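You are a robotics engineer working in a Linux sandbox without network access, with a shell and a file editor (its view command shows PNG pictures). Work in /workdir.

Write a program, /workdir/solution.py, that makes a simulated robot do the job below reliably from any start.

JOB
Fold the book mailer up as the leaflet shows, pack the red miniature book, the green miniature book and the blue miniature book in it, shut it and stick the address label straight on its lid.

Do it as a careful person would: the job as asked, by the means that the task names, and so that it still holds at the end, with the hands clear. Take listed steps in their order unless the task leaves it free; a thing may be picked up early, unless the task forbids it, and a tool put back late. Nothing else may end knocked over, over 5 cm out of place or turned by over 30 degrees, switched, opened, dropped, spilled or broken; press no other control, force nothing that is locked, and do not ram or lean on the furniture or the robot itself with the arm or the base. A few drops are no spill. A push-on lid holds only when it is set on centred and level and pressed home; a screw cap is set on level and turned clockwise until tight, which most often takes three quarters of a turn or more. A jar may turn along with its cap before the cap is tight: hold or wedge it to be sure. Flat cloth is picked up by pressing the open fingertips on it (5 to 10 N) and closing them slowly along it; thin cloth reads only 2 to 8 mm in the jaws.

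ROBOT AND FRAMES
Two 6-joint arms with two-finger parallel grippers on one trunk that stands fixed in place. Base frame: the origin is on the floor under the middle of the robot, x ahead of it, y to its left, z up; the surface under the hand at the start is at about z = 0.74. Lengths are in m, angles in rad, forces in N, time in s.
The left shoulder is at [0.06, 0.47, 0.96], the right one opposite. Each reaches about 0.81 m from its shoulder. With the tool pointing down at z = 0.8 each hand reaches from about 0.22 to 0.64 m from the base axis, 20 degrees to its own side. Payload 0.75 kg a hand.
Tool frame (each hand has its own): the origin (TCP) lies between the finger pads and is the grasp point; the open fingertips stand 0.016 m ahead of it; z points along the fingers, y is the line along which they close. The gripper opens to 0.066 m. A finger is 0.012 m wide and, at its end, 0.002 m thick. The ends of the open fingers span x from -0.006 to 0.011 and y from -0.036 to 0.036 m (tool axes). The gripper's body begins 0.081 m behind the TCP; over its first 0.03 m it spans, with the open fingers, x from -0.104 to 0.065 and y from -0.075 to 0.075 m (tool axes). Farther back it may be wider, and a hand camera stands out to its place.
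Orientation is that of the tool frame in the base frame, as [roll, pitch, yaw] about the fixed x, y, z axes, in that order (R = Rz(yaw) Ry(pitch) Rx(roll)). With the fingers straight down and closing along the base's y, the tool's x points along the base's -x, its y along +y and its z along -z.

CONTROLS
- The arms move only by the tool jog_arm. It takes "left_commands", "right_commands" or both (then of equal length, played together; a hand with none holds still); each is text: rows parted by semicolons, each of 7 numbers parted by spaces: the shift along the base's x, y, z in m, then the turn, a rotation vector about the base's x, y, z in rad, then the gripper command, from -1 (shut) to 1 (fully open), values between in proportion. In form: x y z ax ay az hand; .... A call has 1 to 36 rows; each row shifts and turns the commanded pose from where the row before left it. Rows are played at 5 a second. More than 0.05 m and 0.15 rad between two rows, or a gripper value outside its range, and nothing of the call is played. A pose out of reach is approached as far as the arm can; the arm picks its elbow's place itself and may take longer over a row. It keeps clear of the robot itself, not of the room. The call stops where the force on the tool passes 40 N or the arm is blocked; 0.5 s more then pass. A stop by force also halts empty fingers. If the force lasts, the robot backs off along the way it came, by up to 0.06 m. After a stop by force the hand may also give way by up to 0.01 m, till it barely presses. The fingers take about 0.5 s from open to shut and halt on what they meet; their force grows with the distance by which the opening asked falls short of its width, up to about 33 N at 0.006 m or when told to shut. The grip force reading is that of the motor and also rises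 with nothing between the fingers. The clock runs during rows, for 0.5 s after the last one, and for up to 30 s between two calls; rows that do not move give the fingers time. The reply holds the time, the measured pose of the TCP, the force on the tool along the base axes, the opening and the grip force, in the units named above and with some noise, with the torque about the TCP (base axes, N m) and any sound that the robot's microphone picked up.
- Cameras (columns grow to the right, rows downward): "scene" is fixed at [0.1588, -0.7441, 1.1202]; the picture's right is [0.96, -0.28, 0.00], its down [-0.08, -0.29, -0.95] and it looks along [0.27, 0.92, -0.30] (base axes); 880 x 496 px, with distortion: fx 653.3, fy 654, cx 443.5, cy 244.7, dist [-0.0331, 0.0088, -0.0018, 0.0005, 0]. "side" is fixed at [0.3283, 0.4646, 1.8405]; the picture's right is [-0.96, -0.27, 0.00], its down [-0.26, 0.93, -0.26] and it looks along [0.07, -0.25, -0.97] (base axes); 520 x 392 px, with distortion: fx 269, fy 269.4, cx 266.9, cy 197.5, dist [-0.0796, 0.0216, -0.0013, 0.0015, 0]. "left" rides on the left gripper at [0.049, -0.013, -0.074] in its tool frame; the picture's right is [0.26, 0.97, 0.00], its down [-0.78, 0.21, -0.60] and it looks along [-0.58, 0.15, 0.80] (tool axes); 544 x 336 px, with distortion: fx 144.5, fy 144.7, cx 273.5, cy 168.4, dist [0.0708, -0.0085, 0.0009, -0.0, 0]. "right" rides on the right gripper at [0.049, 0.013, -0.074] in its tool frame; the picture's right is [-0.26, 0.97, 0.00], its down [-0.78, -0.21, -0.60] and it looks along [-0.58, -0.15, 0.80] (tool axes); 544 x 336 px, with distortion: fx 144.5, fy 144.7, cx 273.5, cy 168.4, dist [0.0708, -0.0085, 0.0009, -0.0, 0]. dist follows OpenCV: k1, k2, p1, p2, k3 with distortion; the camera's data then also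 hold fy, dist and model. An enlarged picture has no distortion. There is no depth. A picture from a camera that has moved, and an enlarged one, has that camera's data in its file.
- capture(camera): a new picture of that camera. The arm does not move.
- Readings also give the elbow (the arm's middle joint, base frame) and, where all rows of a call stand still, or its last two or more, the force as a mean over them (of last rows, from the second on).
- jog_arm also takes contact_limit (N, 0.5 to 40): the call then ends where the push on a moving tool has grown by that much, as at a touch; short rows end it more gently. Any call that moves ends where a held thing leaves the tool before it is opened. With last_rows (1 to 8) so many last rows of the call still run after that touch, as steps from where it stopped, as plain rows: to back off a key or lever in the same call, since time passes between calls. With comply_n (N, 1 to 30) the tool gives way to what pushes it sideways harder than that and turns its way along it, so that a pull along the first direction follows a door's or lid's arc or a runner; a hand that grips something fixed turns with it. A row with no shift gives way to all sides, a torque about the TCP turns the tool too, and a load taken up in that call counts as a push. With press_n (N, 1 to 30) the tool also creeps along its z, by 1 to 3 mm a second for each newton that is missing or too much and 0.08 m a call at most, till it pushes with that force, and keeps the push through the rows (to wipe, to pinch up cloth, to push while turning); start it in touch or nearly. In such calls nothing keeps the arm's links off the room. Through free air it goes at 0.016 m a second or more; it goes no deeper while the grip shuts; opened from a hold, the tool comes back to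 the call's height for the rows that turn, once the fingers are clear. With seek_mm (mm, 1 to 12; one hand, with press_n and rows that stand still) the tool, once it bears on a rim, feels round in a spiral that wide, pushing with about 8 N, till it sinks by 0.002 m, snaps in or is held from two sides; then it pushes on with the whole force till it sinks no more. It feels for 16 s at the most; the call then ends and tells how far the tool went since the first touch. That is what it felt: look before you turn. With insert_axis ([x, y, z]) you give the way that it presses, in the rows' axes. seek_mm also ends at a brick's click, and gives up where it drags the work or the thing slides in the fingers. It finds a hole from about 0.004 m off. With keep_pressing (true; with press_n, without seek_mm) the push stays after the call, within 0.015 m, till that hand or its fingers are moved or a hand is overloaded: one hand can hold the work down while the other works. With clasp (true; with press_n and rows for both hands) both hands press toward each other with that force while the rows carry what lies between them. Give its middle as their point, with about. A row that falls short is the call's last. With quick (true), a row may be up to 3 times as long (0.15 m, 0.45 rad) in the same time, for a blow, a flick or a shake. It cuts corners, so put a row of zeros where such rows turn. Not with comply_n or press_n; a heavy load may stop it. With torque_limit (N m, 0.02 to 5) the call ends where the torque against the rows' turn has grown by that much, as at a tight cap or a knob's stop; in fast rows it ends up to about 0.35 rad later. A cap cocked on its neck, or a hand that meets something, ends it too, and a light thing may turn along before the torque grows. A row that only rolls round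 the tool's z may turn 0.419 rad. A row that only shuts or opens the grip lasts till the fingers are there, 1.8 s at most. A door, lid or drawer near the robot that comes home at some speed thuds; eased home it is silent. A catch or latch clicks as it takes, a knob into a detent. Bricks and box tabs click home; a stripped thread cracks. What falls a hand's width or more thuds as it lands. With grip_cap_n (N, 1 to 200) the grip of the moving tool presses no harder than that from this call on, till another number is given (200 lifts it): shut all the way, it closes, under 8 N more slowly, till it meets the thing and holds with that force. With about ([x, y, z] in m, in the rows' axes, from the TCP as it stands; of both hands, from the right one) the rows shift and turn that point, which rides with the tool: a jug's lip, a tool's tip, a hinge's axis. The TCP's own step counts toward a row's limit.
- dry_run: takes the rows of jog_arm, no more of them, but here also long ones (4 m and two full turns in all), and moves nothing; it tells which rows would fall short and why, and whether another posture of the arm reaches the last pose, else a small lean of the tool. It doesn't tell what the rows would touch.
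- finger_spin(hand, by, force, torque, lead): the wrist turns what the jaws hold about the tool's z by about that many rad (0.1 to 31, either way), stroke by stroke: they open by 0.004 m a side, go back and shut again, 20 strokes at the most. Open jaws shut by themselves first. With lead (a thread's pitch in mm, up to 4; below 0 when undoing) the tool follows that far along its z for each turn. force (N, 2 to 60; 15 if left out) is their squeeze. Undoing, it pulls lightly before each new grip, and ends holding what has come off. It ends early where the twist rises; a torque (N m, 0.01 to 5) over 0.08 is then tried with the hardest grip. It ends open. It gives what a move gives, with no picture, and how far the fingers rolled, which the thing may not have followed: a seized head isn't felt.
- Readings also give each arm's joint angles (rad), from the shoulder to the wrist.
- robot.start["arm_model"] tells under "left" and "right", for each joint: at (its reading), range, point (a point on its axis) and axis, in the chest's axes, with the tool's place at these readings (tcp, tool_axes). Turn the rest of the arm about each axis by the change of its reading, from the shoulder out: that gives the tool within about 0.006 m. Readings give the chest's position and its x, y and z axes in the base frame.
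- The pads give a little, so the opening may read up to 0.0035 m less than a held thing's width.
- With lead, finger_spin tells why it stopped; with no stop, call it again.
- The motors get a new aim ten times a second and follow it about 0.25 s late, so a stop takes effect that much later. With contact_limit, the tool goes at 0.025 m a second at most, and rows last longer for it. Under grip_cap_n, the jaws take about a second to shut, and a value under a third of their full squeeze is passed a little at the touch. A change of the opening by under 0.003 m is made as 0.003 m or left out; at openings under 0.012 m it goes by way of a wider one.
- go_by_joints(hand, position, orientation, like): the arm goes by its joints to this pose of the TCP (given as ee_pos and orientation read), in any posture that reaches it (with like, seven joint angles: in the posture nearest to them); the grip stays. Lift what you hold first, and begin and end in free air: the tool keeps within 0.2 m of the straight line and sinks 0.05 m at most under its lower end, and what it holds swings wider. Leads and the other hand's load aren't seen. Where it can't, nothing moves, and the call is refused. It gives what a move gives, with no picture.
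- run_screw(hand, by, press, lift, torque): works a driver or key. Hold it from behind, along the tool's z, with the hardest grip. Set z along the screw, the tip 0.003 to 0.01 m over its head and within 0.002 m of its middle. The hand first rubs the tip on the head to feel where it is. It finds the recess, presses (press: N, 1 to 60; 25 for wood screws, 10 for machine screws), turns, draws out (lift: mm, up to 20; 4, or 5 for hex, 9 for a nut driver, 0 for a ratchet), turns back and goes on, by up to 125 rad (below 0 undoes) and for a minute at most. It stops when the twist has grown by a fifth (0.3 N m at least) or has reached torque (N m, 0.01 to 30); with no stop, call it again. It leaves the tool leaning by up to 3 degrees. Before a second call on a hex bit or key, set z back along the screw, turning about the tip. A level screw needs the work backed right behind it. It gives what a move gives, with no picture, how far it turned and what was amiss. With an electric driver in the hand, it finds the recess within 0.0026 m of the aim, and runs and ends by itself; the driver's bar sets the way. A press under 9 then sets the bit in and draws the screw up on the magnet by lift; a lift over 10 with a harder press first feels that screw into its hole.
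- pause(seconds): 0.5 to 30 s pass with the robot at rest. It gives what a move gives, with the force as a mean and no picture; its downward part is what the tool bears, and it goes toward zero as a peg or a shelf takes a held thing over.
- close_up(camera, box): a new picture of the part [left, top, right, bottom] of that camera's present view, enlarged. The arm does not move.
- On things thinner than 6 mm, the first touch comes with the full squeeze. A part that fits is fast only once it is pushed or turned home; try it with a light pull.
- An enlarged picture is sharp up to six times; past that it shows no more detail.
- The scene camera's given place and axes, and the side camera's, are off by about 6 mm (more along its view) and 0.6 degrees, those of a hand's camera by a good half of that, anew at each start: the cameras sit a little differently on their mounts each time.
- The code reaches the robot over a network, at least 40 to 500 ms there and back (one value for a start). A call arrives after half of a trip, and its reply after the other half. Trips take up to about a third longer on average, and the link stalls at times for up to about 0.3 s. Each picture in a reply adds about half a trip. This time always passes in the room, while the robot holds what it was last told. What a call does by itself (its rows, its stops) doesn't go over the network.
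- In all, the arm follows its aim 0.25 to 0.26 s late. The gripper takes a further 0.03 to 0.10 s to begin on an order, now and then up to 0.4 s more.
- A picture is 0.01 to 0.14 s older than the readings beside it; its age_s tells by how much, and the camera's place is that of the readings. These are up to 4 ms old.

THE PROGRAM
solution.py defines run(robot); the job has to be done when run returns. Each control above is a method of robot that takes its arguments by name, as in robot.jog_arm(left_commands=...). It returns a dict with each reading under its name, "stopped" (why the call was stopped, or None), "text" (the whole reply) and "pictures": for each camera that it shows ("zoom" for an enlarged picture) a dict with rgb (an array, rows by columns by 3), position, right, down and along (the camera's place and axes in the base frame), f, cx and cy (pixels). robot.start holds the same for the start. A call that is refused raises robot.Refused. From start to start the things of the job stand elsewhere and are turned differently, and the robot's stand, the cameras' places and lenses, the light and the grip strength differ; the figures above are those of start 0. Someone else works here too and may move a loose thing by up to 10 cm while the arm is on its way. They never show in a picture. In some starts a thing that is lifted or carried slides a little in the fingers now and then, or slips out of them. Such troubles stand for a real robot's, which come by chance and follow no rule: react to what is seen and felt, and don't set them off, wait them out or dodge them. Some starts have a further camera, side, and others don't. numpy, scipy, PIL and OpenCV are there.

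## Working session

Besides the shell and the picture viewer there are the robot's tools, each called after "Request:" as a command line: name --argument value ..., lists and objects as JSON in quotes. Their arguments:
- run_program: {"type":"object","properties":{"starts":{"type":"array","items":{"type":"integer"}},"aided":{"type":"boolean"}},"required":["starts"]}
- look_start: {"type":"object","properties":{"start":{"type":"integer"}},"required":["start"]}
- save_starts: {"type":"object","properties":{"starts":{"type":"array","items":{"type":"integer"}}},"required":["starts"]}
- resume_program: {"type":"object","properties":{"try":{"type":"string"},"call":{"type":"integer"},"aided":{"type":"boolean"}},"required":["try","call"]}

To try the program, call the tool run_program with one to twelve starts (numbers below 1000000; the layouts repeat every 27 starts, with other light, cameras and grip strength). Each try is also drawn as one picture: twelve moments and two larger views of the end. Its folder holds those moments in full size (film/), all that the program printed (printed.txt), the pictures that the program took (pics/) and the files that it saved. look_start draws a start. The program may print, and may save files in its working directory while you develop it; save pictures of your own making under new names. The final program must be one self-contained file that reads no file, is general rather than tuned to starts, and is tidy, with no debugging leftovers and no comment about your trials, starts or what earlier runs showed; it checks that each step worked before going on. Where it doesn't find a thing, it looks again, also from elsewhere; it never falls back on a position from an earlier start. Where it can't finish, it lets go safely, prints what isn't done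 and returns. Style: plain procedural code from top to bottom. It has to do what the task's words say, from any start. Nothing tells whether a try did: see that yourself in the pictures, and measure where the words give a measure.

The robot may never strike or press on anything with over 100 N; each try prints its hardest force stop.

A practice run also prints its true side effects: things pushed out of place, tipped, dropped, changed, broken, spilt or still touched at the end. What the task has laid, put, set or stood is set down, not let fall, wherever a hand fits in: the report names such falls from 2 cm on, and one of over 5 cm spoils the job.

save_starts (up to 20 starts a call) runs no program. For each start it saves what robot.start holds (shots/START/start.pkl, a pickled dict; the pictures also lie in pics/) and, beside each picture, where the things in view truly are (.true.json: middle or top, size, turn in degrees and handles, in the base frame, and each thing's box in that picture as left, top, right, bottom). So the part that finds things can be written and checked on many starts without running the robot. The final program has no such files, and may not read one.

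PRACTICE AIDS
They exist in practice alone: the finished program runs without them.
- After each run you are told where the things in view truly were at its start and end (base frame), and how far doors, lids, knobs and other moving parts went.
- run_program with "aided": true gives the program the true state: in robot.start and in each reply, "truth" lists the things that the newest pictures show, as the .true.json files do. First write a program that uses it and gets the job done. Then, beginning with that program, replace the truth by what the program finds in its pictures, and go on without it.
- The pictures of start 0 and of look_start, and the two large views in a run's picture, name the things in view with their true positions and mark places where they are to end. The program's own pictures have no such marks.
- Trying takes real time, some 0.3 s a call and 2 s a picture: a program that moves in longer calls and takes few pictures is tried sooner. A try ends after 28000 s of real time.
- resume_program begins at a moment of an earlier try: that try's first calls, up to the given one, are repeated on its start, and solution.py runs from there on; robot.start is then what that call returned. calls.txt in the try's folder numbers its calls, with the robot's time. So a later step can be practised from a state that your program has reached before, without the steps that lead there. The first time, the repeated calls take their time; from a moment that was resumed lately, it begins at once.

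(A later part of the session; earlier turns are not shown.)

Request:
run_program --starts '[100,101,102,103,104,105,106,107,108,109,110,111]'

```text
start 100: the program ran to its end; ended at 1089 s after 632 calls; force stops 2, the hardest at 42 N; side effects: none; picture: runs/110_start100/film.png
truly, at the start (base frame, m): book mailer middle [0.349, 0.08, 0.741], turned -112.0 degrees; miniature book middle [0.409, 0.384, 0.76], turned -82.0 degrees; book mailer inside top [0.353, 0.079, 0.743], turned -112.0 degrees; miniature book middle [0.514, 0.405, 0.76], turned -79.0 degrees; miniature book middle [0.62, 0.426, 0.76], turned -76.0 degrees; address label middle [0.338, -0.321, 0.815], turned -102.0 degrees; book mailer right outer wall middle [0.298, -0.045, 0.741], turned to -0.0 degrees (shut 90.0, open 0.0); book mailer right wall top middle [0.284, -0.077, 0.741], turned to -0.0 degrees (shut 90.0, open 0.0); book mailer right front ear middle [0.227, -0.002, 0.741], turned to -0.0 degrees (shut 90.0, open 0.0); book mailer right inner wall middle [0.272, -0.109, 0.741], turned to -0.0 degrees (shut 90.0, open 0.0); book mailer right back ear middle [0.378, -0.064, 0.741], turned to 0.0 degrees (shut 90.0, open 0.0); book mailer left front ear middle [0.32, 0.224, 0.741], turned to -0.0 degrees (shut 90.0, open 0.0); book mailer left inner wall middle [0.426, 0.269, 0.741], turned to -0.0 degrees (shut 90.0, open 0.0); book mailer left wall top middle [0.413, 0.237, 0.741], turned to -0.0 degrees (shut 90.0, open 0.0); book mailer front wall middle [0.272, 0.111, 0.741], turned to 0.0 degrees (shut 90.0, open 0.0); book mailer back wall middle [0.426, 0.049, 0.741], turned to -0.0 degrees (shut 90.0, open 0.0)
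truly, at the end (base frame, m): book mailer middle [0.385, 0.086, 0.741], turned -90.0 degrees; book mailer inside top [0.389, 0.086, 0.743], turned -90.0 degrees; miniature book middle [0.388, 0.137, 0.751], turned 88.0 degrees; miniature book middle [0.386, 0.083, 0.751], turned -91.0 degrees; address label middle [0.383, 0.077, 0.804], turned -91.0 degrees; book mailer right wall top middle [0.385, -0.015, 0.804], turned to 93.6 degrees (shut 90.0, open 0.0); book mailer left wall top middle [0.385, 0.186, 0.805], turned to 87.7 degrees (shut 90.0, open 0.0); book mailer right outer wall middle [0.385, -0.018, 0.773], turned to 89.6 degrees (shut 90.0, open 0.0); book mailer right lid wing middle [0.387, -0.007, 0.779], turned to 89.1 degrees (shut 90.0, open 0.0); book mailer right front ear middle [0.356, -0.014, 0.772], turned to 89.4 degrees (shut 90.0, open 0.0); book mailer right inner wall middle [0.385, -0.011, 0.773], turned to 85.7 degrees (shut 90.0, open 0.0); book mailer left outer wall middle [0.385, 0.189, 0.773], turned to 89.6 degrees (shut 90.0, open 0.0); book mailer left lid wing middle [0.387, 0.178, 0.779], turned to 89.2 degrees (shut 90.0, open 0.0); book mailer left front ear middle [0.356, 0.186, 0.772], turned to 89.4 degrees (shut 90.0, open 0.0); book mailer left inner wall middle [0.385, 0.182, 0.774], turned to 91.6 degrees (shut 90.0, open 0.0); book mailer right back ear middle [0.413, -0.014, 0.771], turned to 89.5 degrees (shut 90.0, open 0.0)
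truly, parts that move: book mailer right outer wall turns from 90 (shut) to 0 (open) degrees: -0 at the start, -0 to 90.5 on the way, 89.6 at the end; book mailer right wall top turns from 90 (shut) to 0 (open) degrees: -0 at the start, -0.4 to 98.9 on the way, 93.6 at the end; book mailer right front ear turns from 90 (shut) to 0 (open) degrees: -0 at the start, -70.2 to 172 on the way, 89.4 at the end; book mailer right inner wall turns from 90 (shut) to 0 (open) degrees: -0 at the start, -0 to 110.7 on the way, 85.7 at the end; book mailer right back ear turns from 90 (shut) to 0 (open) degrees: 0 at the start, -58.5 to 172 on the way, 89.5 at the end; book mailer left front ear turns from 90 (shut) to 0 (open) degrees: -0 at the start, -70.2 to 172 on the way, 89.4 at the end; book mailer left inner wall turns from 90 (shut) to 0 (open) degrees: -0 at the start, -0 to 111.1 on the way, 91.6 at the end; book mailer left wall top turns from 90 (shut) to 0 (open) degrees: -0 at the start, -0 to 98.8 on the way, 87.7 at the end
raise the back wall
raise the front wall
crease the back wall
fold the left back ear in
fold the left front ear in
raise the left wall
roll the left wall in
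bend the right wing back
fold the right back ear in
fold the right front ear in
raise the right wall
roll the right wall in
pack the red book
pack the green book
pack the blue book
fold the left wing in
fold the right wing in
shut the lid
stick the label on
done: the mailer is folded, packed, shut and labelled

start 101: the program ran to its end; ended at 1074 s after 650 calls; force stops 0; side effects: none; picture: runs/110_start101/film.png
truly, at the start (base frame, m): book mailer middle [0.332, 0.13, 0.741], turned -74.0 degrees; miniature book middle [0.571, 0.553, 0.76], turned 176.0 degrees; book mailer inside top [0.336, 0.131, 0.743], turned -74.0 degrees; miniature book middle [0.569, 0.445, 0.76], turned 179.0 degrees; miniature book middle [0.567, 0.337, 0.76], turned -178.0 degrees; address label middle [0.344, -0.285, 0.815], turned -122.0 degrees; book mailer right front ear middle [0.288, -0.011, 0.741], turned to -0.0 degrees (shut 90.0, open 0.0); book mailer right outer wall middle [0.369, 0.0, 0.741], turned to -0.0 degrees (shut 90.0, open 0.0); book mailer right wall top middle [0.379, -0.034, 0.741], turned to -0.0 degrees (shut 90.0, open 0.0); book mailer front wall middle [0.253, 0.107, 0.741], turned to 0.0 degrees (shut 90.0, open 0.0); book mailer right inner wall middle [0.388, -0.066, 0.741], turned to -0.0 degrees (shut 90.0, open 0.0); book mailer right back ear middle [0.444, 0.034, 0.741], turned to 0.0 degrees (shut 90.0, open 0.0); book mailer back wall middle [0.412, 0.153, 0.741], turned to -0.0 degrees (shut 90.0, open 0.0); book mailer left inner wall middle [0.276, 0.326, 0.741], turned to -0.0 degrees (shut 90.0, open 0.0); book mailer left wall top middle [0.285, 0.293, 0.741], turned to -0.0 degrees (shut 90.0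, open 0.0); book mailer left outer wall middle [0.295, 0.259, 0.741], turned to -0.0 degrees (shut 90.0, open 0.0)
truly, at the end (base frame, m): book mailer middle [0.368, 0.1, 0.741], turned -90.0 degrees; miniature book middle [0.371, 0.04, 0.751], turned 90.0 degrees; book mailer inside top [0.372, 0.1, 0.743], turned -90.0 degrees; miniature book middle [0.374, 0.154, 0.751], turned 85.0 degrees; miniature book middle [0.367, 0.097, 0.751], turned 90.0 degrees; address label middle [0.363, 0.092, 0.804], turned -91.0 degrees; book mailer right wall top middle [0.369, 0.0, 0.805], turned to 90.0 degrees (shut 90.0, open 0.0); book mailer left wall top middle [0.368, 0.2, 0.804], turned to 91.1 degrees (shut 90.0, open 0.0); book mailer right outer wall middle [0.369, -0.003, 0.773], turned to 89.6 degrees (shut 90.0, open 0.0); book mailer right lid wing middle [0.37, 0.008, 0.779], turned to 90.3 degrees (shut 90.0, open 0.0); book mailer right front ear middle [0.34, 0.0, 0.772], turned to 89.7 degrees (shut 90.0, open 0.0); book mailer right inner wall middle [0.369, 0.004, 0.774], turned to 89.4 degrees (shut 90.0, open 0.0); book mailer left outer wall middle [0.368, 0.204, 0.773], turned to 89.6 degrees (shut 90.0, open 0.0); book mailer left lid wing middle [0.369, 0.193, 0.779], turned to 89.1 degrees (shut 90.0, open 0.0); book mailer left front ear middle [0.338, 0.2, 0.772], turned to 89.4 degrees (shut 90.0, open 0.0); book mailer left inner wall middle [0.368, 0.197, 0.774], turned to 88.3 degrees (shut 90.0, open 0.0)
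truly, parts that move: book mailer right front ear turns from 90 (shut) to 0 (open) degrees: -0 at the start, -37.5 to 172 on the way, 89.7 at the end; book mailer right outer wall turns from 90 (shut) to 0 (open) degrees: -0 at the start, -0 to 90.5 on the way, 89.6 at the end; book mailer right wall top turns from 90 (shut) to 0 (open) degrees: -0 at the start, -0.4 to 98.9 on the way, 90 at the end; book mailer front wall turns from 90 (shut) to 0 (open) degrees: 0 at the start, 0 to 149.6 on the way, 89.2 at the end; book mailer right inner wall turns from 90 (shut) to 0 (open) degrees: -0 at the start, -0 to 113.7 on the way, 89.4 at the end; book mailer right back ear turns from 90 (shut) to 0 (open) degrees: 0 at the start, -46.7 to 172 on the way, 89.7 at the end; book mailer back wall turns from 90 (shut) to 0 (open) degrees: -0 at the start, -0 to 91.2 on the way, 91.2 at the end; book mailer left inner wall turns from 90 (shut) to 0 (open) degrees: -0 at the start, -0 to 109.9 on the way, 88.3 at the end
raise the back wall
raise the front wall
fold the left back ear in
fold the left front ear in
raise the left wall
roll the left wall in
bend the right wing back
fold the right back ear in
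fold the right front ear in
raise the right wall
roll the right wall in
pack the red book
pack the green book
pack the blue book
fold the left wing in
fold the right wing in
shut the lid
stick the label on
done: the mailer is folded, packed, shut and labelled

start 102: the program ran to its end; ended at 1168 s after 672 calls; force stops 0; side effects: none; picture: runs/110_start102/film.png
truly, at the start (base frame, m): book mailer middle [0.383, 0.097, 0.741], turned -60.0 degrees; miniature book middle [0.587, 0.496, 0.76], turned 125.0 degrees; book mailer inside top [0.386, 0.099, 0.743], turned -60.0 degrees; miniature book middle [0.501, 0.431, 0.76], turned 128.0 degrees; miniature book middle [0.416, 0.365, 0.76], turned 131.0 degrees; address label middle [0.379, -0.344, 0.815], turned -55.0 degrees; book mailer left inner wall middle [0.281, 0.273, 0.741], turned to -0.0 degrees (shut 90.0, open 0.0); book mailer front wall middle [0.311, 0.056, 0.741], turned to 0.0 degrees (shut 90.0, open 0.0); book board middle [0.501, 0.431, 0.746], turned 128.0 degrees; book mailer left back ear middle [0.392, 0.244, 0.741], turned to 0.0 degrees (shut 90.0, open 0.0); book mailer left wall top middle [0.298, 0.244, 0.741], turned to -0.0 degrees (shut 90.0, open 0.0); book mailer right front ear middle [0.374, -0.05, 0.741], turned to -0.0 degrees (shut 90.0, open 0.0); book mailer left lid wing middle [0.467, 0.279, 0.741], turned to 0.0 degrees (shut 90.0, open 0.0); book mailer left outer wall middle [0.315, 0.214, 0.741], turned to -0.0 degrees (shut 90.0, open 0.0); book mailer right outer wall middle [0.45, -0.02, 0.741], turned to -0.0 degrees (shut 90.0, open 0.0); book mailer left front ear middle [0.251, 0.162, 0.741], turned to -0.0 degrees (shut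 90.0, open 0.0)
truly, at the end (base frame, m): book mailer middle [0.359, 0.089, 0.741], turned -86.0 degrees; miniature book middle [0.364, 0.034, 0.751], turned 96.0 degrees; book mailer inside top [0.363, 0.089, 0.743], turned -86.0 degrees; miniature book middle [0.363, 0.144, 0.751], turned -86.0 degrees; miniature book middle [0.361, 0.089, 0.751], turned -86.0 degrees; address label middle [0.357, 0.082, 0.804], turned -86.0 degrees; book mailer left wall top middle [0.352, 0.189, 0.805], turned to 81.5 degrees (shut 90.0, open 0.0); book mailer right wall top middle [0.366, -0.011, 0.804], turned to 94.4 degrees (shut 90.0, open 0.0); book mailer left outer wall middle [0.352, 0.192, 0.773], turned to 89.6 degrees (shut 90.0, open 0.0); book mailer left lid wing middle [0.354, 0.181, 0.779], turned to 89.1 degrees (shut 90.0, open 0.0); book mailer left front ear middle [0.323, 0.187, 0.772], turned to 89.5 degrees (shut 90.0, open 0.0); book mailer left inner wall middle [0.353, 0.185, 0.775], turned to 97.8 degrees (shut 90.0, open 0.0); book mailer right outer wall middle [0.366, -0.014, 0.773], turned to 89.6 degrees (shut 90.0, open 0.0); book mailer right lid wing middle [0.367, -0.003, 0.779], turned to 89.0 degrees (shut 90.0, open 0.0); book mailer right front ear middle [0.337, -0.013, 0.772], turned to 89.4 degrees (shut 90.0, open 0.0); book mailer right inner wall middle [0.366, -0.007, 0.773], turned to 84.9 degrees (shut 90.0, open 0.0)
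truly, parts that move: book mailer left inner wall turns from 90 (shut) to 0 (open) degrees: -0 at the start, -0.1 to 115.8 on the way, 97.8 at the end; book mailer front wall turns from 90 (shut) to 0 (open) degrees: 0 at the start, 0 to 160.6 on the way, 89.2 at the end; book mailer left back ear turns from 90 (shut) to 0 (open) degrees: 0 at the start, -49.1 to 172 on the way, 89.5 at the end; book mailer left wall top turns from 90 (shut) to 0 (open) degrees: -0 at the start, -0.4 to 94.5 on the way, 81.5 at the end; book mailer right front ear turns from 90 (shut) to 0 (open) degrees: -0 at the start, -76.1 to 172 on the way, 89.4 at the end; book mailer left lid wing turns from 90 (shut) to 0 (open) degrees: 0 at the start, -15.4 to 172 on the way, 89.1 at the end; book mailer left outer wall turns from 90 (shut) to 0 (open) degrees: -0 at the start, -0 to 90.7 on the way, 89.6 at the end; book mailer right outer wall turns from 90 (shut) to 0 (open) degrees: -0 at the start, -0 to 90.5 on the way, 89.6 at the end
raise the back wall
raise the front wall
bend the left wing back
fold the left back ear in
fold the left front ear in
raise the left wall
roll the left wall in
fold the right back ear in
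fold the right front ear in
raise the right wall
roll the right wall in
pack the red book
pack the green book
pack the blue book
fold the left wing in
fold the left wing in
fold the right wing in
shut the lid
stick the label on
done: the mailer is folded, packed, shut and labelled

start 103: the program ran to its end; ended at 1195 s after 610 calls; force stops 0; side effects: none; picture: runs/110_start103/film.png
truly, at the start (base frame, m): book mailer middle [0.347, 0.043, 0.741], turned -73.0 degrees; miniature book middle [0.593, 0.43, 0.76], turned 71.0 degrees; book mailer inside top [0.351, 0.044, 0.743], turned -73.0 degrees; miniature book middle [0.49, 0.46, 0.76], turned 74.0 degrees; miniature book middle [0.386, 0.49, 0.76], turned 77.0 degrees; address label middle [0.317, -0.316, 0.815], turned -66.0 degrees; book mailer front wall middle [0.268, 0.019, 0.741], turned to 0.0 degrees (shut 90.0, open 0.0); book mailer right front ear middle [0.304, -0.098, 0.741], turned to -0.0 degrees (shut 90.0, open 0.0); book mailer right outer wall middle [0.386, -0.087, 0.741], turned to -0.0 degrees (shut 90.0, open 0.0); book mailer left front ear middle [0.234, 0.137, 0.741], turned to -0.0 degrees (shut 90.0, open 0.0); book mailer back wall middle [0.427, 0.066, 0.741], turned to -0.0 degrees (shut 90.0, open 0.0); book mailer right wall top middle [0.396, -0.12, 0.741], turned to -0.0 degrees (shut 90.0, open 0.0); book mailer left outer wall middle [0.309, 0.172, 0.741], turned to -0.0 degrees (shut 90.0, open 0.0); book mailer right back ear middle [0.461, -0.051, 0.741], turned to 0.0 degrees (shut 90.0, open 0.0); book mailer right inner wall middle [0.406, -0.153, 0.741], turned to -0.0 degrees (shut 90.0, open 0.0); book mailer left wall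 top middle [0.299, 0.205, 0.741], turned to -0.0 degrees (shut 90.0, open 0.0)
truly, at the end (base frame, m): book mailer middle [0.36, 0.1, 0.741], turned -89.0 degrees; miniature book middle [0.363, 0.044, 0.751], turned 92.0 degrees; book mailer inside top [0.364, 0.1, 0.743], turned -89.0 degrees; miniature book middle [0.364, 0.159, 0.751], turned -88.0 degrees; miniature book middle [0.362, 0.1, 0.751], turned -89.0 degrees; address label middle [0.357, 0.095, 0.804], turned -90.0 degrees; book mailer right wall top middle [0.363, 0.0, 0.804], turned to 94.5 degrees (shut 90.0, open 0.0); book mailer left wall top middle [0.358, 0.201, 0.804], turned to 90.6 degrees (shut 90.0, open 0.0); book mailer right outer wall middle [0.363, -0.003, 0.773], turned to 89.6 degrees (shut 90.0, open 0.0); book mailer right lid wing middle [0.364, 0.008, 0.779], turned to 89.0 degrees (shut 90.0, open 0.0); book mailer right front ear middle [0.334, 0.0, 0.772], turned to 89.5 degrees (shut 90.0, open 0.0); book mailer right inner wall middle [0.363, 0.004, 0.773], turned to 84.8 degrees (shut 90.0, open 0.0); book mailer left outer wall middle [0.358, 0.204, 0.773], turned to 89.6 degrees (shut 90.0, open 0.0); book mailer left lid wing middle [0.36, 0.193, 0.779], turned to 89.1 degrees (shut 90.0, open 0.0); book mailer left front ear middle [0.329, 0.2, 0.772], turned to 89.5 degrees (shut 90.0, open 0.0); book mailer right back ear middle [0.391, 0.001, 0.771], turned to 89.8 degrees (shut 90.0, open 0.0)
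truly, parts that move: book mailer front wall turns from 90 (shut) to 0 (open) degrees: 0 at the start, 0 to 160.5 on the way, 89.2 at the end; book mailer right front ear turns from 90 (shut) to 0 (open) degrees: -0 at the start, -76.1 to 172 on the way, 89.5 at the end; book mailer right outer wall turns from 90 (shut) to 0 (open) degrees: -0 at the start, -0 to 90.5 on the way, 89.6 at the end; book mailer left front ear turns from 90 (shut) to 0 (open) degrees: -0 at the start, -76.1 to 172 on the way, 89.5 at the end; book mailer back wall turns from 90 (shut) to 0 (open) degrees: -0 at the start, -0 to 91.9 on the way, 91.2 at the end; book mailer right wall top turns from 90 (shut) to 0 (open) degrees: -0 at the start, -0.4 to 98.9 on the way, 94.5 at the end; book mailer left outer wall turns from 90 (shut) to 0 (open) degrees: -0 at the start, -0 to 90.7 on the way, 89.6 at the end; book mailer right back ear turns from 90 (shut) to 0 (open) degrees: 0 at the start, -53.7 to 172 on the way, 89.8 at the end
raise the back wall
raise the front wall
fold the left back ear in
fold the left front ear in
raise the left wall
roll the left wall in
bend the right wing back
fold the right back ear in
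fold the right front ear in
raise the right wall
roll the right wall in
pack the red book
pack the green book
pack the blue book
fold the left wing in
fold the right wing in
shut the lid
stick the label on
done: the mailer is folded, packed, shut and labelled

start 104: the program ran to its end; ended at 1078 s after 641 calls; force stops 0; side effects: none; picture: runs/110_start104/film.png
truly, at the start (base frame, m): book mailer middle [0.298, 0.06, 0.741], turned -105.0 degrees; miniature book middle [0.476, 0.523, 0.76], turned -170.0 degrees; book mailer inside top [0.302, 0.058, 0.743], turned -105.0 degrees; miniature book middle [0.5, 0.418, 0.76], turned -167.0 degrees; miniature book middle [0.525, 0.313, 0.76], turned -164.0 degrees; address label middle [0.266, -0.337, 0.815], turned -81.0 degrees; book mailer right outer wall middle [0.262, -0.071, 0.741], turned to -0.0 degrees (shut 90.0, open 0.0); book mailer back wall middle [0.378, 0.037, 0.741], turned to -0.0 degrees (shut 90.0, open 0.0); book mailer front wall middle [0.218, 0.082, 0.741], turned to 0.0 degrees (shut 90.0, open 0.0); book mailer right back ear middle [0.344, -0.08, 0.741], turned to 0.0 degrees (shut 90.0, open 0.0); book mailer right front ear middle [0.187, -0.037, 0.741], turned to -0.0 degrees (shut 90.0, open 0.0); book mailer right wall top middle [0.253, -0.104, 0.741], turned to -0.0 degrees (shut 90.0, open 0.0); book mailer right inner wall middle [0.244, -0.137, 0.741], turned to -0.0 degrees (shut 90.0, open 0.0); book mailer lid middle [0.456, 0.016, 0.741], turned to -0.0 degrees (shut 90.0, open 0.0); book mailer right lid wing middle [0.426, -0.095, 0.741], turned to 0.0 degrees (shut 90.0, open 0.0); book mailer left inner wall middle [0.352, 0.256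, 0.741], turned to -0.0 degrees (shut 90.0, open 0.0)
truly, at the end (base frame, m): book mailer middle [0.432, 0.065, 0.741], turned -91.0 degrees; miniature book middle [0.431, 0.007, 0.751], turned 88.0 degrees; book mailer inside top [0.436, 0.065, 0.743], turned -91.0 degrees; miniature book middle [0.441, 0.118, 0.751], turned 85.0 degrees; miniature book middle [0.434, 0.062, 0.751], turned 88.0 degrees; address label middle [0.428, 0.059, 0.804], turned -90.0 degrees; book mailer right wall top middle [0.43, -0.035, 0.804], turned to 94.6 degrees (shut 90.0, open 0.0); book mailer left wall top middle [0.434, 0.166, 0.804], turned to 94.5 degrees (shut 90.0, open 0.0); book mailer right outer wall middle [0.43, -0.038, 0.773], turned to 89.6 degrees (shut 90.0, open 0.0); book mailer right front ear middle [0.401, -0.034, 0.772], turned to 89.6 degrees (shut 90.0, open 0.0); book mailer right lid wing middle [0.432, -0.027, 0.779], turned to 89.1 degrees (shut 90.0, open 0.0); book mailer right inner wall middle [0.43, -0.031, 0.773], turned to 84.7 degrees (shut 90.0, open 0.0); book mailer left outer wall middle [0.434, 0.169, 0.773], turned to 89.6 degrees (shut 90.0, open 0.0); book mailer left lid wing middle [0.435, 0.158, 0.779], turned to 89.0 degrees (shut 90.0, open 0.0); book mailer left front ear middle [0.405, 0.166, 0.772], turned to 89.5 degrees (shut 90.0, open 0.0); book mailer left inner wall middle [0.434, 0.162, 0.773], turned to 84.9 degrees (shut 90.0, open 0.0)
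truly, parts that move: book mailer right outer wall turns from 90 (shut) to 0 (open) degrees: -0 at the start, -0 to 90.5 on the way, 89.6 at the end; book mailer back wall turns from 90 (shut) to 0 (open) degrees: -0 at the start, -0 to 116.7 on the way, 91.2 at the end; book mailer front wall turns from 90 (shut) to 0 (open) degrees: 0 at the start, 0 to 160.6 on the way, 89.2 at the end; book mailer right back ear turns from 90 (shut) to 0 (open) degrees: 0 at the start, -39 to 172 on the way, 89.7 at the end; book mailer right front ear turns from 90 (shut) to 0 (open) degrees: -0 at the start, -76.1 to 172 on the way, 89.6 at the end; book mailer right wall top turns from 90 (shut) to 0 (open) degrees: -0 at the start, -0.1 to 99 on the way, 94.6 at the end; book mailer right inner wall turns from 90 (shut) to 0 (open) degrees: -0 at the start, -0.1 to 109.9 on the way, 84.7 at the end; book mailer lid turns from 90 (shut) to 0 (open) degrees: -0 at the start, -5.7 to 91.5 on the way, 91.5 at the end
raise the back wall
raise the front wall
bend the left wing back
fold the left back ear in
fold the left front ear in
raise the left wall
roll the left wall in
fold the right back ear in
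fold the right front ear in
raise the right wall
roll the right wall in
pack the red book
pack the green book
pack the blue book
fold the left wing in
fold the right wing in
shut the lid
stick the label on
done: the mailer is folded, packed, shut and labelled

start 105: the program ran to its end; ended at 1039 s after 617 calls; force stops 0; side effects: none; picture: runs/110_start105/film.png
truly, at the start (base frame, m): book mailer middle [0.313, 0.04, 0.741], turned -83.0 degrees; miniature book middle [0.442, 0.308, 0.76], turned -1.0 degrees; book mailer inside top [0.317, 0.04, 0.743], turned -83.0 degrees; miniature book middle [0.439, 0.416, 0.76], turned 2.0 degrees; miniature book middle [0.436, 0.524, 0.76], turned 5.0 degrees; address label middle [0.351, -0.313, 0.815], turned -109.0 degrees; book mailer front wall middle [0.231, 0.03, 0.741], turned to 0.0 degrees (shut 90.0, open 0.0); book mailer right front ear middle [0.247, -0.092, 0.741], turned to -0.0 degrees (shut 90.0, open 0.0); book mailer right outer wall middle [0.33, -0.094, 0.741], turned to -0.0 degrees (shut 90.0, open 0.0); book mailer back wall middle [0.395, 0.05, 0.741], turned to -0.0 degrees (shut 90.0, open 0.0); book mailer right wall top middle [0.334, -0.129, 0.741], turned to -0.0 degrees (shut 90.0, open 0.0); book mailer right back ear middle [0.409, -0.071, 0.741], turned to 0.0 degrees (shut 90.0, open 0.0); book mailer right inner wall middle [0.338, -0.162, 0.741], turned to -0.0 degrees (shut 90.0, open 0.0); book mailer left front ear middle [0.217, 0.151, 0.741], turned to -0.0 degrees (shut 90.0, open 0.0); book mailer left outer wall middle [0.296, 0.174, 0.741], turned to -0.0 degrees (shut 90.0, open 0.0); book mailer left inner wall middle [0.287, 0.242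, 0.741], turned to -0.0 degrees (shut 90.0, open 0.0)
truly, at the end (base frame, m): book mailer middle [0.374, 0.087, 0.741], turned -92.0 degrees; miniature book middle [0.372, 0.031, 0.751], turned 88.0 degrees; book mailer inside top [0.378, 0.086, 0.743], turned -92.0 degrees; miniature book middle [0.381, 0.142, 0.751], turned -94.0 degrees; miniature book middle [0.374, 0.085, 0.751], turned -92.0 degrees; address label middle [0.373, 0.077, 0.804], turned -90.0 degrees; book mailer right wall top middle [0.371, -0.014, 0.804], turned to 94.7 degrees (shut 90.0, open 0.0); book mailer left wall top middle [0.376, 0.187, 0.804], turned to 94.4 degrees (shut 90.0, open 0.0); book mailer right outer wall middle [0.371, -0.017, 0.773], turned to 89.6 degrees (shut 90.0, open 0.0); book mailer right lid wing middle [0.373, -0.006, 0.779], turned to 89.0 degrees (shut 90.0, open 0.0); book mailer right front ear middle [0.342, -0.013, 0.772], turned to 89.5 degrees (shut 90.0, open 0.0); book mailer right inner wall middle [0.371, -0.01, 0.773], turned to 84.6 degrees (shut 90.0, open 0.0); book mailer left outer wall middle [0.377, 0.19, 0.773], turned to 89.6 degrees (shut 90.0, open 0.0); book mailer left lid wing middle [0.378, 0.179, 0.779], turned to 89.0 degrees (shut 90.0, open 0.0); book mailer left front ear middle [0.347, 0.187, 0.772], turned to 89.5 degrees (shut 90.0, open 0.0); book mailer right back ear middle [0.399, -0.014, 0.771], turned to 89.8 degrees (shut 90.0, open 0.0)
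truly, parts that move: book mailer front wall turns from 90 (shut) to 0 (open) degrees: 0 at the start, 0 to 160 on the way, 89.2 at the end; book mailer right front ear turns from 90 (shut) to 0 (open) degrees: -0 at the start, -74.2 to 172 on the way, 89.5 at the end; book mailer right outer wall turns from 90 (shut) to 0 (open) degrees: -0 at the start, -0 to 90.5 on the way, 89.6 at the end; book mailer back wall turns from 90 (shut) to 0 (open) degrees: -0 at the start, -0 to 91.6 on the way, 91.2 at the end; book mailer right wall top turns from 90 (shut) to 0 (open) degrees: -0 at the start, -0 to 99 on the way, 94.7 at the end; book mailer right back ear turns from 90 (shut) to 0 (open) degrees: 0 at the start, -61.6 to 172 on the way, 89.8 at the end; book mailer right inner wall turns from 90 (shut) to 0 (open) degrees: -0 at the start, -0.2 to 108.9 on the way, 84.6 at the end; book mailer left front ear turns from 90 (shut) to 0 (open) degrees: -0 at the start, -74.2 to 172 on the way, 89.5 at the end
raise the back wall
raise the front wall
bend the left wing back
fold the left back ear in
fold the left front ear in
raise the left wall
roll the left wall in
fold the right back ear in
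fold the right front ear in
raise the right wall
roll the right wall in
pack the red book
pack the green book
pack the blue book
fold the left wing in
fold the right wing in
shut the lid
stick the label on
done: the mailer is folded, packed, shut and labelled

start 106: the program ran to its end; ended at 1037 s after 628 calls; force stops 0; side effects: none; picture: runs/110_start106/film.png
truly, at the start (base frame, m): book mailer middle [0.283, 0.057, 0.741], turned -111.0 degrees; miniature book middle [0.376, 0.473, 0.76], turned -98.0 degrees; book mailer inside top [0.287, 0.055, 0.743], turned -111.0 degrees; miniature book middle [0.484, 0.463, 0.76], turned -95.0 degrees; miniature book middle [0.591, 0.453, 0.76], turned -92.0 degrees; address label middle [0.312, -0.28, 0.815], turned -116.0 degrees; book mailer back wall middle [0.36, 0.027, 0.741], turned to -0.0 degrees (shut 90.0, open 0.0); book mailer right outer wall middle [0.234, -0.069, 0.741], turned to -0.0 degrees (shut 90.0, open 0.0); book mailer front wall middle [0.206, 0.087, 0.741], turned to 0.0 degrees (shut 90.0, open 0.0); book mailer right back ear middle [0.314, -0.087, 0.741], turned to 0.0 degrees (shut 90.0, open 0.0); book mailer right front ear middle [0.162, -0.028, 0.741], turned to -0.0 degrees (shut 90.0, open 0.0); book mailer right wall top middle [0.221, -0.101, 0.741], turned to -0.0 degrees (shut 90.0, open 0.0); book mailer lid middle [0.436, -0.003, 0.741], turned to -0.0 degrees (shut 90.0, open 0.0); book mailer left inner wall middle [0.357, 0.247, 0.741], turned to -0.0 degrees (shut 90.0, open 0.0); book mailer right lid wing middle [0.394, -0.11, 0.741], turned to 0.0 degrees (shut 90.0, open 0.0); book mailer right inner wall middle [0.209, -0.133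, 0.741], turned to -0.0 degrees (shut 90.0, open 0.0)
truly, at the end (base frame, m): book mailer middle [0.392, 0.076, 0.741], turned -91.0 degrees; miniature book middle [0.393, 0.018, 0.751], turned 89.0 degrees; book mailer inside top [0.396, 0.076, 0.743], turned -91.0 degrees; miniature book middle [0.398, 0.129, 0.751], turned 85.0 degrees; miniature book middle [0.394, 0.074, 0.751], turned 87.0 degrees; address label middle [0.388, 0.069, 0.804], turned -93.0 degrees; book mailer left wall top middle [0.394, 0.176, 0.804], turned to 94.5 degrees (shut 90.0, open 0.0); book mailer right wall top middle [0.389, -0.024, 0.804], turned to 94.3 degrees (shut 90.0, open 0.0); book mailer left outer wall middle [0.394, 0.179, 0.773], turned to 89.6 degrees (shut 90.0, open 0.0); book mailer left lid wing middle [0.395, 0.168, 0.779], turned to 89.0 degrees (shut 90.0, open 0.0); book mailer left front ear middle [0.365, 0.177, 0.772], turned to 89.5 degrees (shut 90.0, open 0.0); book mailer left inner wall middle [0.394, 0.172, 0.773], turned to 84.9 degrees (shut 90.0, open 0.0); book mailer right outer wall middle [0.389, -0.028, 0.773], turned to 89.6 degrees (shut 90.0, open 0.0); book mailer right lid wing middle [0.391, -0.016, 0.779], turned to 89.1 degrees (shut 90.0, open 0.0); book mailer right front ear middle [0.36, -0.023, 0.772], turned to 89.9 degrees (shut 90.0, open 0.0); book mailer right inner wall middle [0.389, -0.02, 0.773], turned to 85.0 degrees (shut 90.0, open 0.0)
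truly, parts that move: book mailer back wall turns from 90 (shut) to 0 (open) degrees: -0 at the start, -0 to 92.3 on the way, 91.2 at the end; book mailer right outer wall turns from 90 (shut) to 0 (open) degrees: -0 at the start, -0 to 90.5 on the way, 89.6 at the end; book mailer front wall turns from 90 (shut) to 0 (open) degrees: 0 at the start, 0 to 160.3 on the way, 89.2 at the end; book mailer right back ear turns from 90 (shut) to 0 (open) degrees: 0 at the start, -61.6 to 172 on the way, 89.9 at the end; book mailer right front ear turns from 90 (shut) to 0 (open) degrees: -0 at the start, -75.3 to 172 on the way, 89.9 at the end; book mailer right wall top turns from 90 (shut) to 0 (open) degrees: -0 at the start, -0.4 to 98.9 on the way, 94.3 at the end; book mailer lid turns from 90 (shut) to 0 (open) degrees: -0 at the start, -14.2 to 91.5 on the way, 91.5 at the end; book mailer left inner wall turns from 90 (shut) to 0 (open) degrees: -0 at the start, -0.2 to 111.7 on the way, 84.9 at the end
raise the back wall
raise the front wall
fold the left back ear in
fold the left front ear in
raise the left wall
roll the left wall in
bend the right wing back
fold the right back ear in
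fold the right front ear in
raise the right wall
roll the right wall in
pack the red book
pack the green book
pack the blue book
fold the left wing in
fold the right wing in
shut the lid
stick the label on
done: the mailer is folded, packed, shut and labelled

start 107: the program ran to its end; ended at 1203 s after 737 calls; force stops 5, the hardest at 40 N; side effects: none; picture: runs/110_start107/film.png
truly, at the start (base frame, m): book mailer middle [0.292, 0.035, 0.741], turned -121.0 degrees; miniature book middle [0.39, 0.351, 0.76], turned -32.0 degrees; book mailer inside top [0.296, 0.033, 0.743], turned -121.0 degrees; miniature book middle [0.442, 0.446, 0.76], turned -29.0 degrees; miniature book middle [0.494, 0.541, 0.76], turned -25.0 degrees; address label middle [0.349, -0.331, 0.815], turned -111.0 degrees; book mailer back wall middle [0.364, -0.008, 0.741], turned to -0.0 degrees (shut 90.0, open 0.0); book mailer front wall middle [0.221, 0.077, 0.741], turned to 0.0 degrees (shut 90.0, open 0.0); book mailer right outer wall middle [0.223, -0.081, 0.741], turned to -0.0 degrees (shut 90.0, open 0.0); book mailer right back ear middle [0.3, -0.112, 0.741], turned to 0.0 degrees (shut 90.0, open 0.0); book mailer right front ear middle [0.16, -0.029, 0.741], turned to -0.0 degrees (shut 90.0, open 0.0); book mailer left outer wall middle [0.361, 0.151, 0.741], turned to -0.0 degrees (shut 90.0, open 0.0); book mailer left back ear middle [0.425, 0.098, 0.741], turned to 0.0 degrees (shut 90.0, open 0.0); book mailer right wall top middle [0.205, -0.111, 0.741], turned to -0.0 degrees (shut 90.0, open 0.0); book mailer left front ear middle [0.285, 0.182, 0.741], turned to -0.0 degrees (shut 90.0, open 0.0); book mailer lid middle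 [0.434, -0.05, 0.741], turned to -0.0 degrees (shut 90.0, open 0.0)
truly, at the end (base frame, m): book mailer middle [0.413, 0.07, 0.741], turned -88.0 degrees; miniature book middle [0.423, 0.013, 0.751], turned 92.0 degrees; book mailer inside top [0.417, 0.07, 0.743], turned -88.0 degrees; miniature book middle [0.418, 0.126, 0.751], turned 90.0 degrees; miniature book middle [0.408, 0.068, 0.751], turned 92.0 degrees; address label middle [0.408, 0.063, 0.804], turned -87.0 degrees; book mailer left wall top middle [0.409, 0.17, 0.804], turned to 91.5 degrees (shut 90.0, open 0.0); book mailer right wall top middle [0.416, -0.03, 0.805], turned to 84.4 degrees (shut 90.0, open 0.0); book mailer left outer wall middle [0.409, 0.174, 0.773], turned to 89.6 degrees (shut 90.0, open 0.0); book mailer left lid wing middle [0.411, 0.162, 0.779], turned to 89.1 degrees (shut 90.0, open 0.0); book mailer left front ear middle [0.38, 0.169, 0.772], turned to 89.4 degrees (shut 90.0, open 0.0); book mailer left inner wall middle [0.409, 0.166, 0.774], turned to 87.9 degrees (shut 90.0, open 0.0); book mailer right outer wall middle [0.417, -0.033, 0.773], turned to 89.6 degrees (shut 90.0, open 0.0); book mailer right lid wing middle [0.418, -0.022, 0.779], turned to 89.1 degrees (shut 90.0, open 0.0); book mailer right inner wall middle [0.416, -0.026, 0.775], turned to 94.9 degrees (shut 90.0, open 0.0); book mailer left back ear middle [0.438, 0.171, 0.771], turned to 89.5 degrees (shut 90.0, open 0.0)
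truly, parts that move: book mailer back wall turns from 90 (shut) to 0 (open) degrees: -0 at the start, -0 to 91.3 on the way, 91.2 at the end; book mailer front wall turns from 90 (shut) to 0 (open) degrees: 0 at the start, 0 to 160.4 on the way, 89.2 at the end; book mailer right outer wall turns from 90 (shut) to 0 (open) degrees: -0 at the start, -0 to 90.5 on the way, 89.6 at the end; book mailer right back ear turns from 90 (shut) to 0 (open) degrees: 0 at the start, -63.9 to 172 on the way, 90 at the end; book mailer right front ear turns from 90 (shut) to 0 (open) degrees: -0 at the start, -75.7 to 172 on the way, 89.7 at the end; book mailer left outer wall turns from 90 (shut) to 0 (open) degrees: -0 at the start, -0 to 90.5 on the way, 89.6 at the end; book mailer left back ear turns from 90 (shut) to 0 (open) degrees: 0 at the start, -63.9 to 172 on the way, 89.5 at the end; book mailer right wall top turns from 90 (shut) to 0 (open) degrees: -0 at the start, -0 to 98.8 on the way, 84.4 at the end
raise the back wall
raise the front wall
bend the left wing back
fold the left back ear in
fold the left front ear in
raise the left wall
roll the left wall in
fold the right back ear in
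fold the right front ear in
raise the right wall
roll the right wall in
pack the red book
pack the green book
pack the blue book
trying to pack the blue book: stopped in row 1 (left hand): the force on the tool passed its limit at 40 N (the readings are from after the stop); the commanded pose is now the measured one
the left hand, backing off: stopped in row 3 (left hand): the force on the tool passed its limit at 40 N (the readings are from after the stop); the commanded pose is now the measured one
pack the blue book
trying to pack the blue book: stopped in row 1 (left hand): the force on the tool passed its limit at 40 N (the readings are from after the stop); the commanded pose is now the measured one
the left hand, backing off: stopped in row 3 (left hand): the force on the tool passed its limit at 40 N (the readings are from after the stop); the commanded pose is now the measured one
pack the blue book
fold the left wing in
fold the right wing in
shut the lid
stick the label on
done: the mailer is folded, packed, shut and labelled

start 108: the program ran to its end; ended at 1217 s after 610 calls; force stops 0; side effects: none; picture: runs/110_start108/film.png
truly, at the start (base frame, m): book mailer middle [0.327, 0.038, 0.741], turned -117.0 degrees; miniature book middle [0.472, 0.386, 0.76], turned 3.0 degrees; book mailer inside top [0.33, 0.036, 0.743], turned -117.0 degrees; miniature book middle [0.462, 0.494, 0.76], turned 6.0 degrees; miniature book middle [0.452, 0.601, 0.76], turned 9.0 degrees; address label middle [0.397, -0.266, 0.815], turned -104.0 degrees; book mailer front wall middle [0.253, 0.075, 0.741], turned to 0.0 degrees (shut 90.0, open 0.0); book mailer right front ear middle [0.199, -0.035, 0.741], turned to -0.0 degrees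 (shut 90.0, open 0.0); book mailer right outer wall middle [0.266, -0.083, 0.741], turned to -0.0 degrees (shut 90.0, open 0.0); book mailer back wall middle [0.401, 0.001, 0.741], turned to -0.0 degrees (shut 90.0, open 0.0); book mailer right wall top middle [0.25, -0.114, 0.741], turned to -0.0 degrees (shut 90.0, open 0.0); book mailer right back ear middle [0.344, -0.108, 0.741], turned to 0.0 degrees (shut 90.0, open 0.0); book mailer left front ear middle [0.309, 0.184, 0.741], turned to -0.0 degrees (shut 90.0, open 0.0); book mailer left outer wall middle [0.387, 0.159, 0.741], turned to -0.0 degrees (shut 90.0, open 0.0); book mailer right inner wall middle [0.235, -0.144, 0.741], turned to -0.0 degrees (shut 90.0, open 0.0); book mailer left back ear middle [0.454, 0.111, 0.741], turned to 0.0 degrees (shut 90.0, open 0.0)
truly, at the end (base frame, m): book mailer middle [0.358, 0.091, 0.741], turned -92.0 degrees; miniature book middle [0.359, 0.033, 0.751], turned -91.0 degrees; book mailer inside top [0.362, 0.091, 0.743], turned -92.0 degrees; miniature book middle [0.369, 0.144, 0.751], turned -93.0 degrees; miniature book middle [0.362, 0.089, 0.751], turned -93.0 degrees; address label middle [0.355, 0.085, 0.804], turned -92.0 degrees; book mailer right wall top middle [0.355, -0.009, 0.805], turned to 87.1 degrees (shut 90.0, open 0.0); book mailer left wall top middle [0.362, 0.191, 0.805], turned to 85.6 degrees (shut 90.0, open 0.0); book mailer right outer wall middle [0.355, -0.012, 0.773], turned to 89.6 degrees (shut 90.0, open 0.0); book mailer right lid wing middle [0.357, -0.001, 0.779], turned to 89.1 degrees (shut 90.0, open 0.0); book mailer right front ear middle [0.326, -0.008, 0.772], turned to 89.5 degrees (shut 90.0, open 0.0);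 book mailer right inner wall middle [0.355, -0.005, 0.774], turned to 92.3 degrees (shut 90.0, open 0.0); book mailer left outer wall middle [0.362, 0.195, 0.773], turned to 89.6 degrees (shut 90.0, open 0.0); book mailer left lid wing middle [0.363, 0.184, 0.779], turned to 89.1 degrees (shut 90.0, open 0.0); book mailer left inner wall middle [0.361, 0.188, 0.774], turned to 93.7 degrees (shut 90.0, open 0.0); book mailer right back ear middle [0.383, -0.01, 0.771], turned to 89.8 degrees (shut 90.0, open 0.0)
truly, parts that move: book mailer front wall turns from 90 (shut) to 0 (open) degrees: 0 at the start, 0 to 160.2 on the way, 89.2 at the end; book mailer right front ear turns from 90 (shut) to 0 (open) degrees: -0 at the start, -74.9 to 172 on the way, 89.5 at the end; book mailer right outer wall turns from 90 (shut) to 0 (open) degrees: -0 at the start, -0 to 90.5 on the way, 89.6 at the end; book mailer back wall turns from 90 (shut) to 0 (open) degrees: -0 at the start, -0 to 92.4 on the way, 91.2 at the end; book mailer right wall top turns from 90 (shut) to 0 (open) degrees: -0 at the start, -0.4 to 98.9 on the way, 87.1 at the end; book mailer right back ear turns from 90 (shut) to 0 (open) degrees: 0 at the start, -54.9 to 172 on the way, 89.8 at the end; book mailer left front ear turns from 90 (shut) to 0 (open) degrees: -0 at the start, -74.9 to 172 on the way, 89.4 at the end; book mailer left outer wall turns from 90 (shut) to 0 (open) degrees: -0 at the start, -0 to 90.5 on the way, 89.6 at the end
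raise the back wall
raise the front wall
fold the left back ear in
fold the left front ear in
raise the left wall
roll the left wall in
bend the right wing back
fold the right back ear in
fold the right front ear in
raise the right wall
roll the right wall in
pack the red book
pack the green book
pack the blue book
fold the left wing in
fold the right wing in
shut the lid
stick the label on
done: the mailer is folded, packed, shut and labelled

start 109: the program ran to its end; ended at 1033 s after 611 calls; force stops 0; side effects: none; picture: runs/110_start109/film.png
truly, at the start (base frame, m): book mailer middle [0.299, 0.062, 0.741], turned -113.0 degrees; miniature book middle [0.384, 0.587, 0.76], turned -166.0 degrees; book mailer inside top [0.302, 0.06, 0.743], turned -113.0 degrees; miniature book middle [0.415, 0.484, 0.76], turned -163.0 degrees; miniature book middle [0.446, 0.38, 0.76], turned -160.0 degrees; address label middle [0.335, -0.321, 0.815], turned -54.0 degrees; book mailer back wall middle [0.375, 0.03, 0.741], turned to -0.0 degrees (shut 90.0, open 0.0); book mailer front wall middle [0.222, 0.094, 0.741], turned to 0.0 degrees (shut 90.0, open 0.0); book mailer right outer wall middle [0.246, -0.063, 0.741], turned to -0.0 degrees (shut 90.0, open 0.0); book mailer right back ear middle [0.326, -0.083, 0.741], turned to 0.0 degrees (shut 90.0, open 0.0); book mailer right front ear middle [0.176, -0.019, 0.741], turned to -0.0 degrees (shut 90.0, open 0.0); book mailer right wall top middle [0.233, -0.095, 0.741], turned to -0.0 degrees (shut 90.0, open 0.0); book mailer lid middle [0.45, -0.002, 0.741], turned to -0.0 degrees (shut 90.0, open 0.0); book mailer right inner wall middle [0.219, -0.126, 0.741], turned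 to -0.0 degrees (shut 90.0, open 0.0); book mailer left outer wall middle [0.351, 0.186, 0.741], turned to -0.0 degrees (shut 90.0, open 0.0); book mailer left back ear middle [0.421, 0.143, 0.741], turned to 0.0 degrees (shut 90.0, open 0.0)
truly, at the end (base frame, m): book mailer middle [0.364, 0.099, 0.741], turned -90.0 degrees; miniature book middle [0.363, 0.042, 0.751], turned 90.0 degrees; book mailer inside top [0.368, 0.099, 0.743], turned -90.0 degrees; miniature book middle [0.369, 0.151, 0.751], turned 89.0 degrees; miniature book middle [0.368, 0.097, 0.751], turned 89.0 degrees; address label middle [0.362, 0.087, 0.804], turned -88.0 degrees; book mailer right wall top middle [0.364, -0.002, 0.804], turned to 92.3 degrees (shut 90.0, open 0.0); book mailer left wall top middle [0.365, 0.199, 0.804], turned to 92.7 degrees (shut 90.0, open 0.0); book mailer right outer wall middle [0.364, -0.005, 0.773], turned to 89.6 degrees (shut 90.0, open 0.0); book mailer right lid wing middle [0.365, 0.006, 0.779], turned to 89.2 degrees (shut 90.0, open 0.0); book mailer right front ear middle [0.334, -0.001, 0.772], turned to 89.4 degrees (shut 90.0, open 0.0); book mailer left outer wall middle [0.365, 0.202, 0.773], turned to 89.6 degrees (shut 90.0, open 0.0); book mailer right inner wall middle [0.364, 0.002, 0.774], turned to 87.1 degrees (shut 90.0, open 0.0); book mailer left lid wing middle [0.366, 0.191, 0.779], turned to 89.1 degrees (shut 90.0, open 0.0); book mailer left inner wall middle [0.365, 0.195, 0.774], turned to 86.6 degrees (shut 90.0, open 0.0); book mailer right back ear middle [0.392, -0.002, 0.771], turned to 89.5 degrees (shut 90.0, open 0.0)
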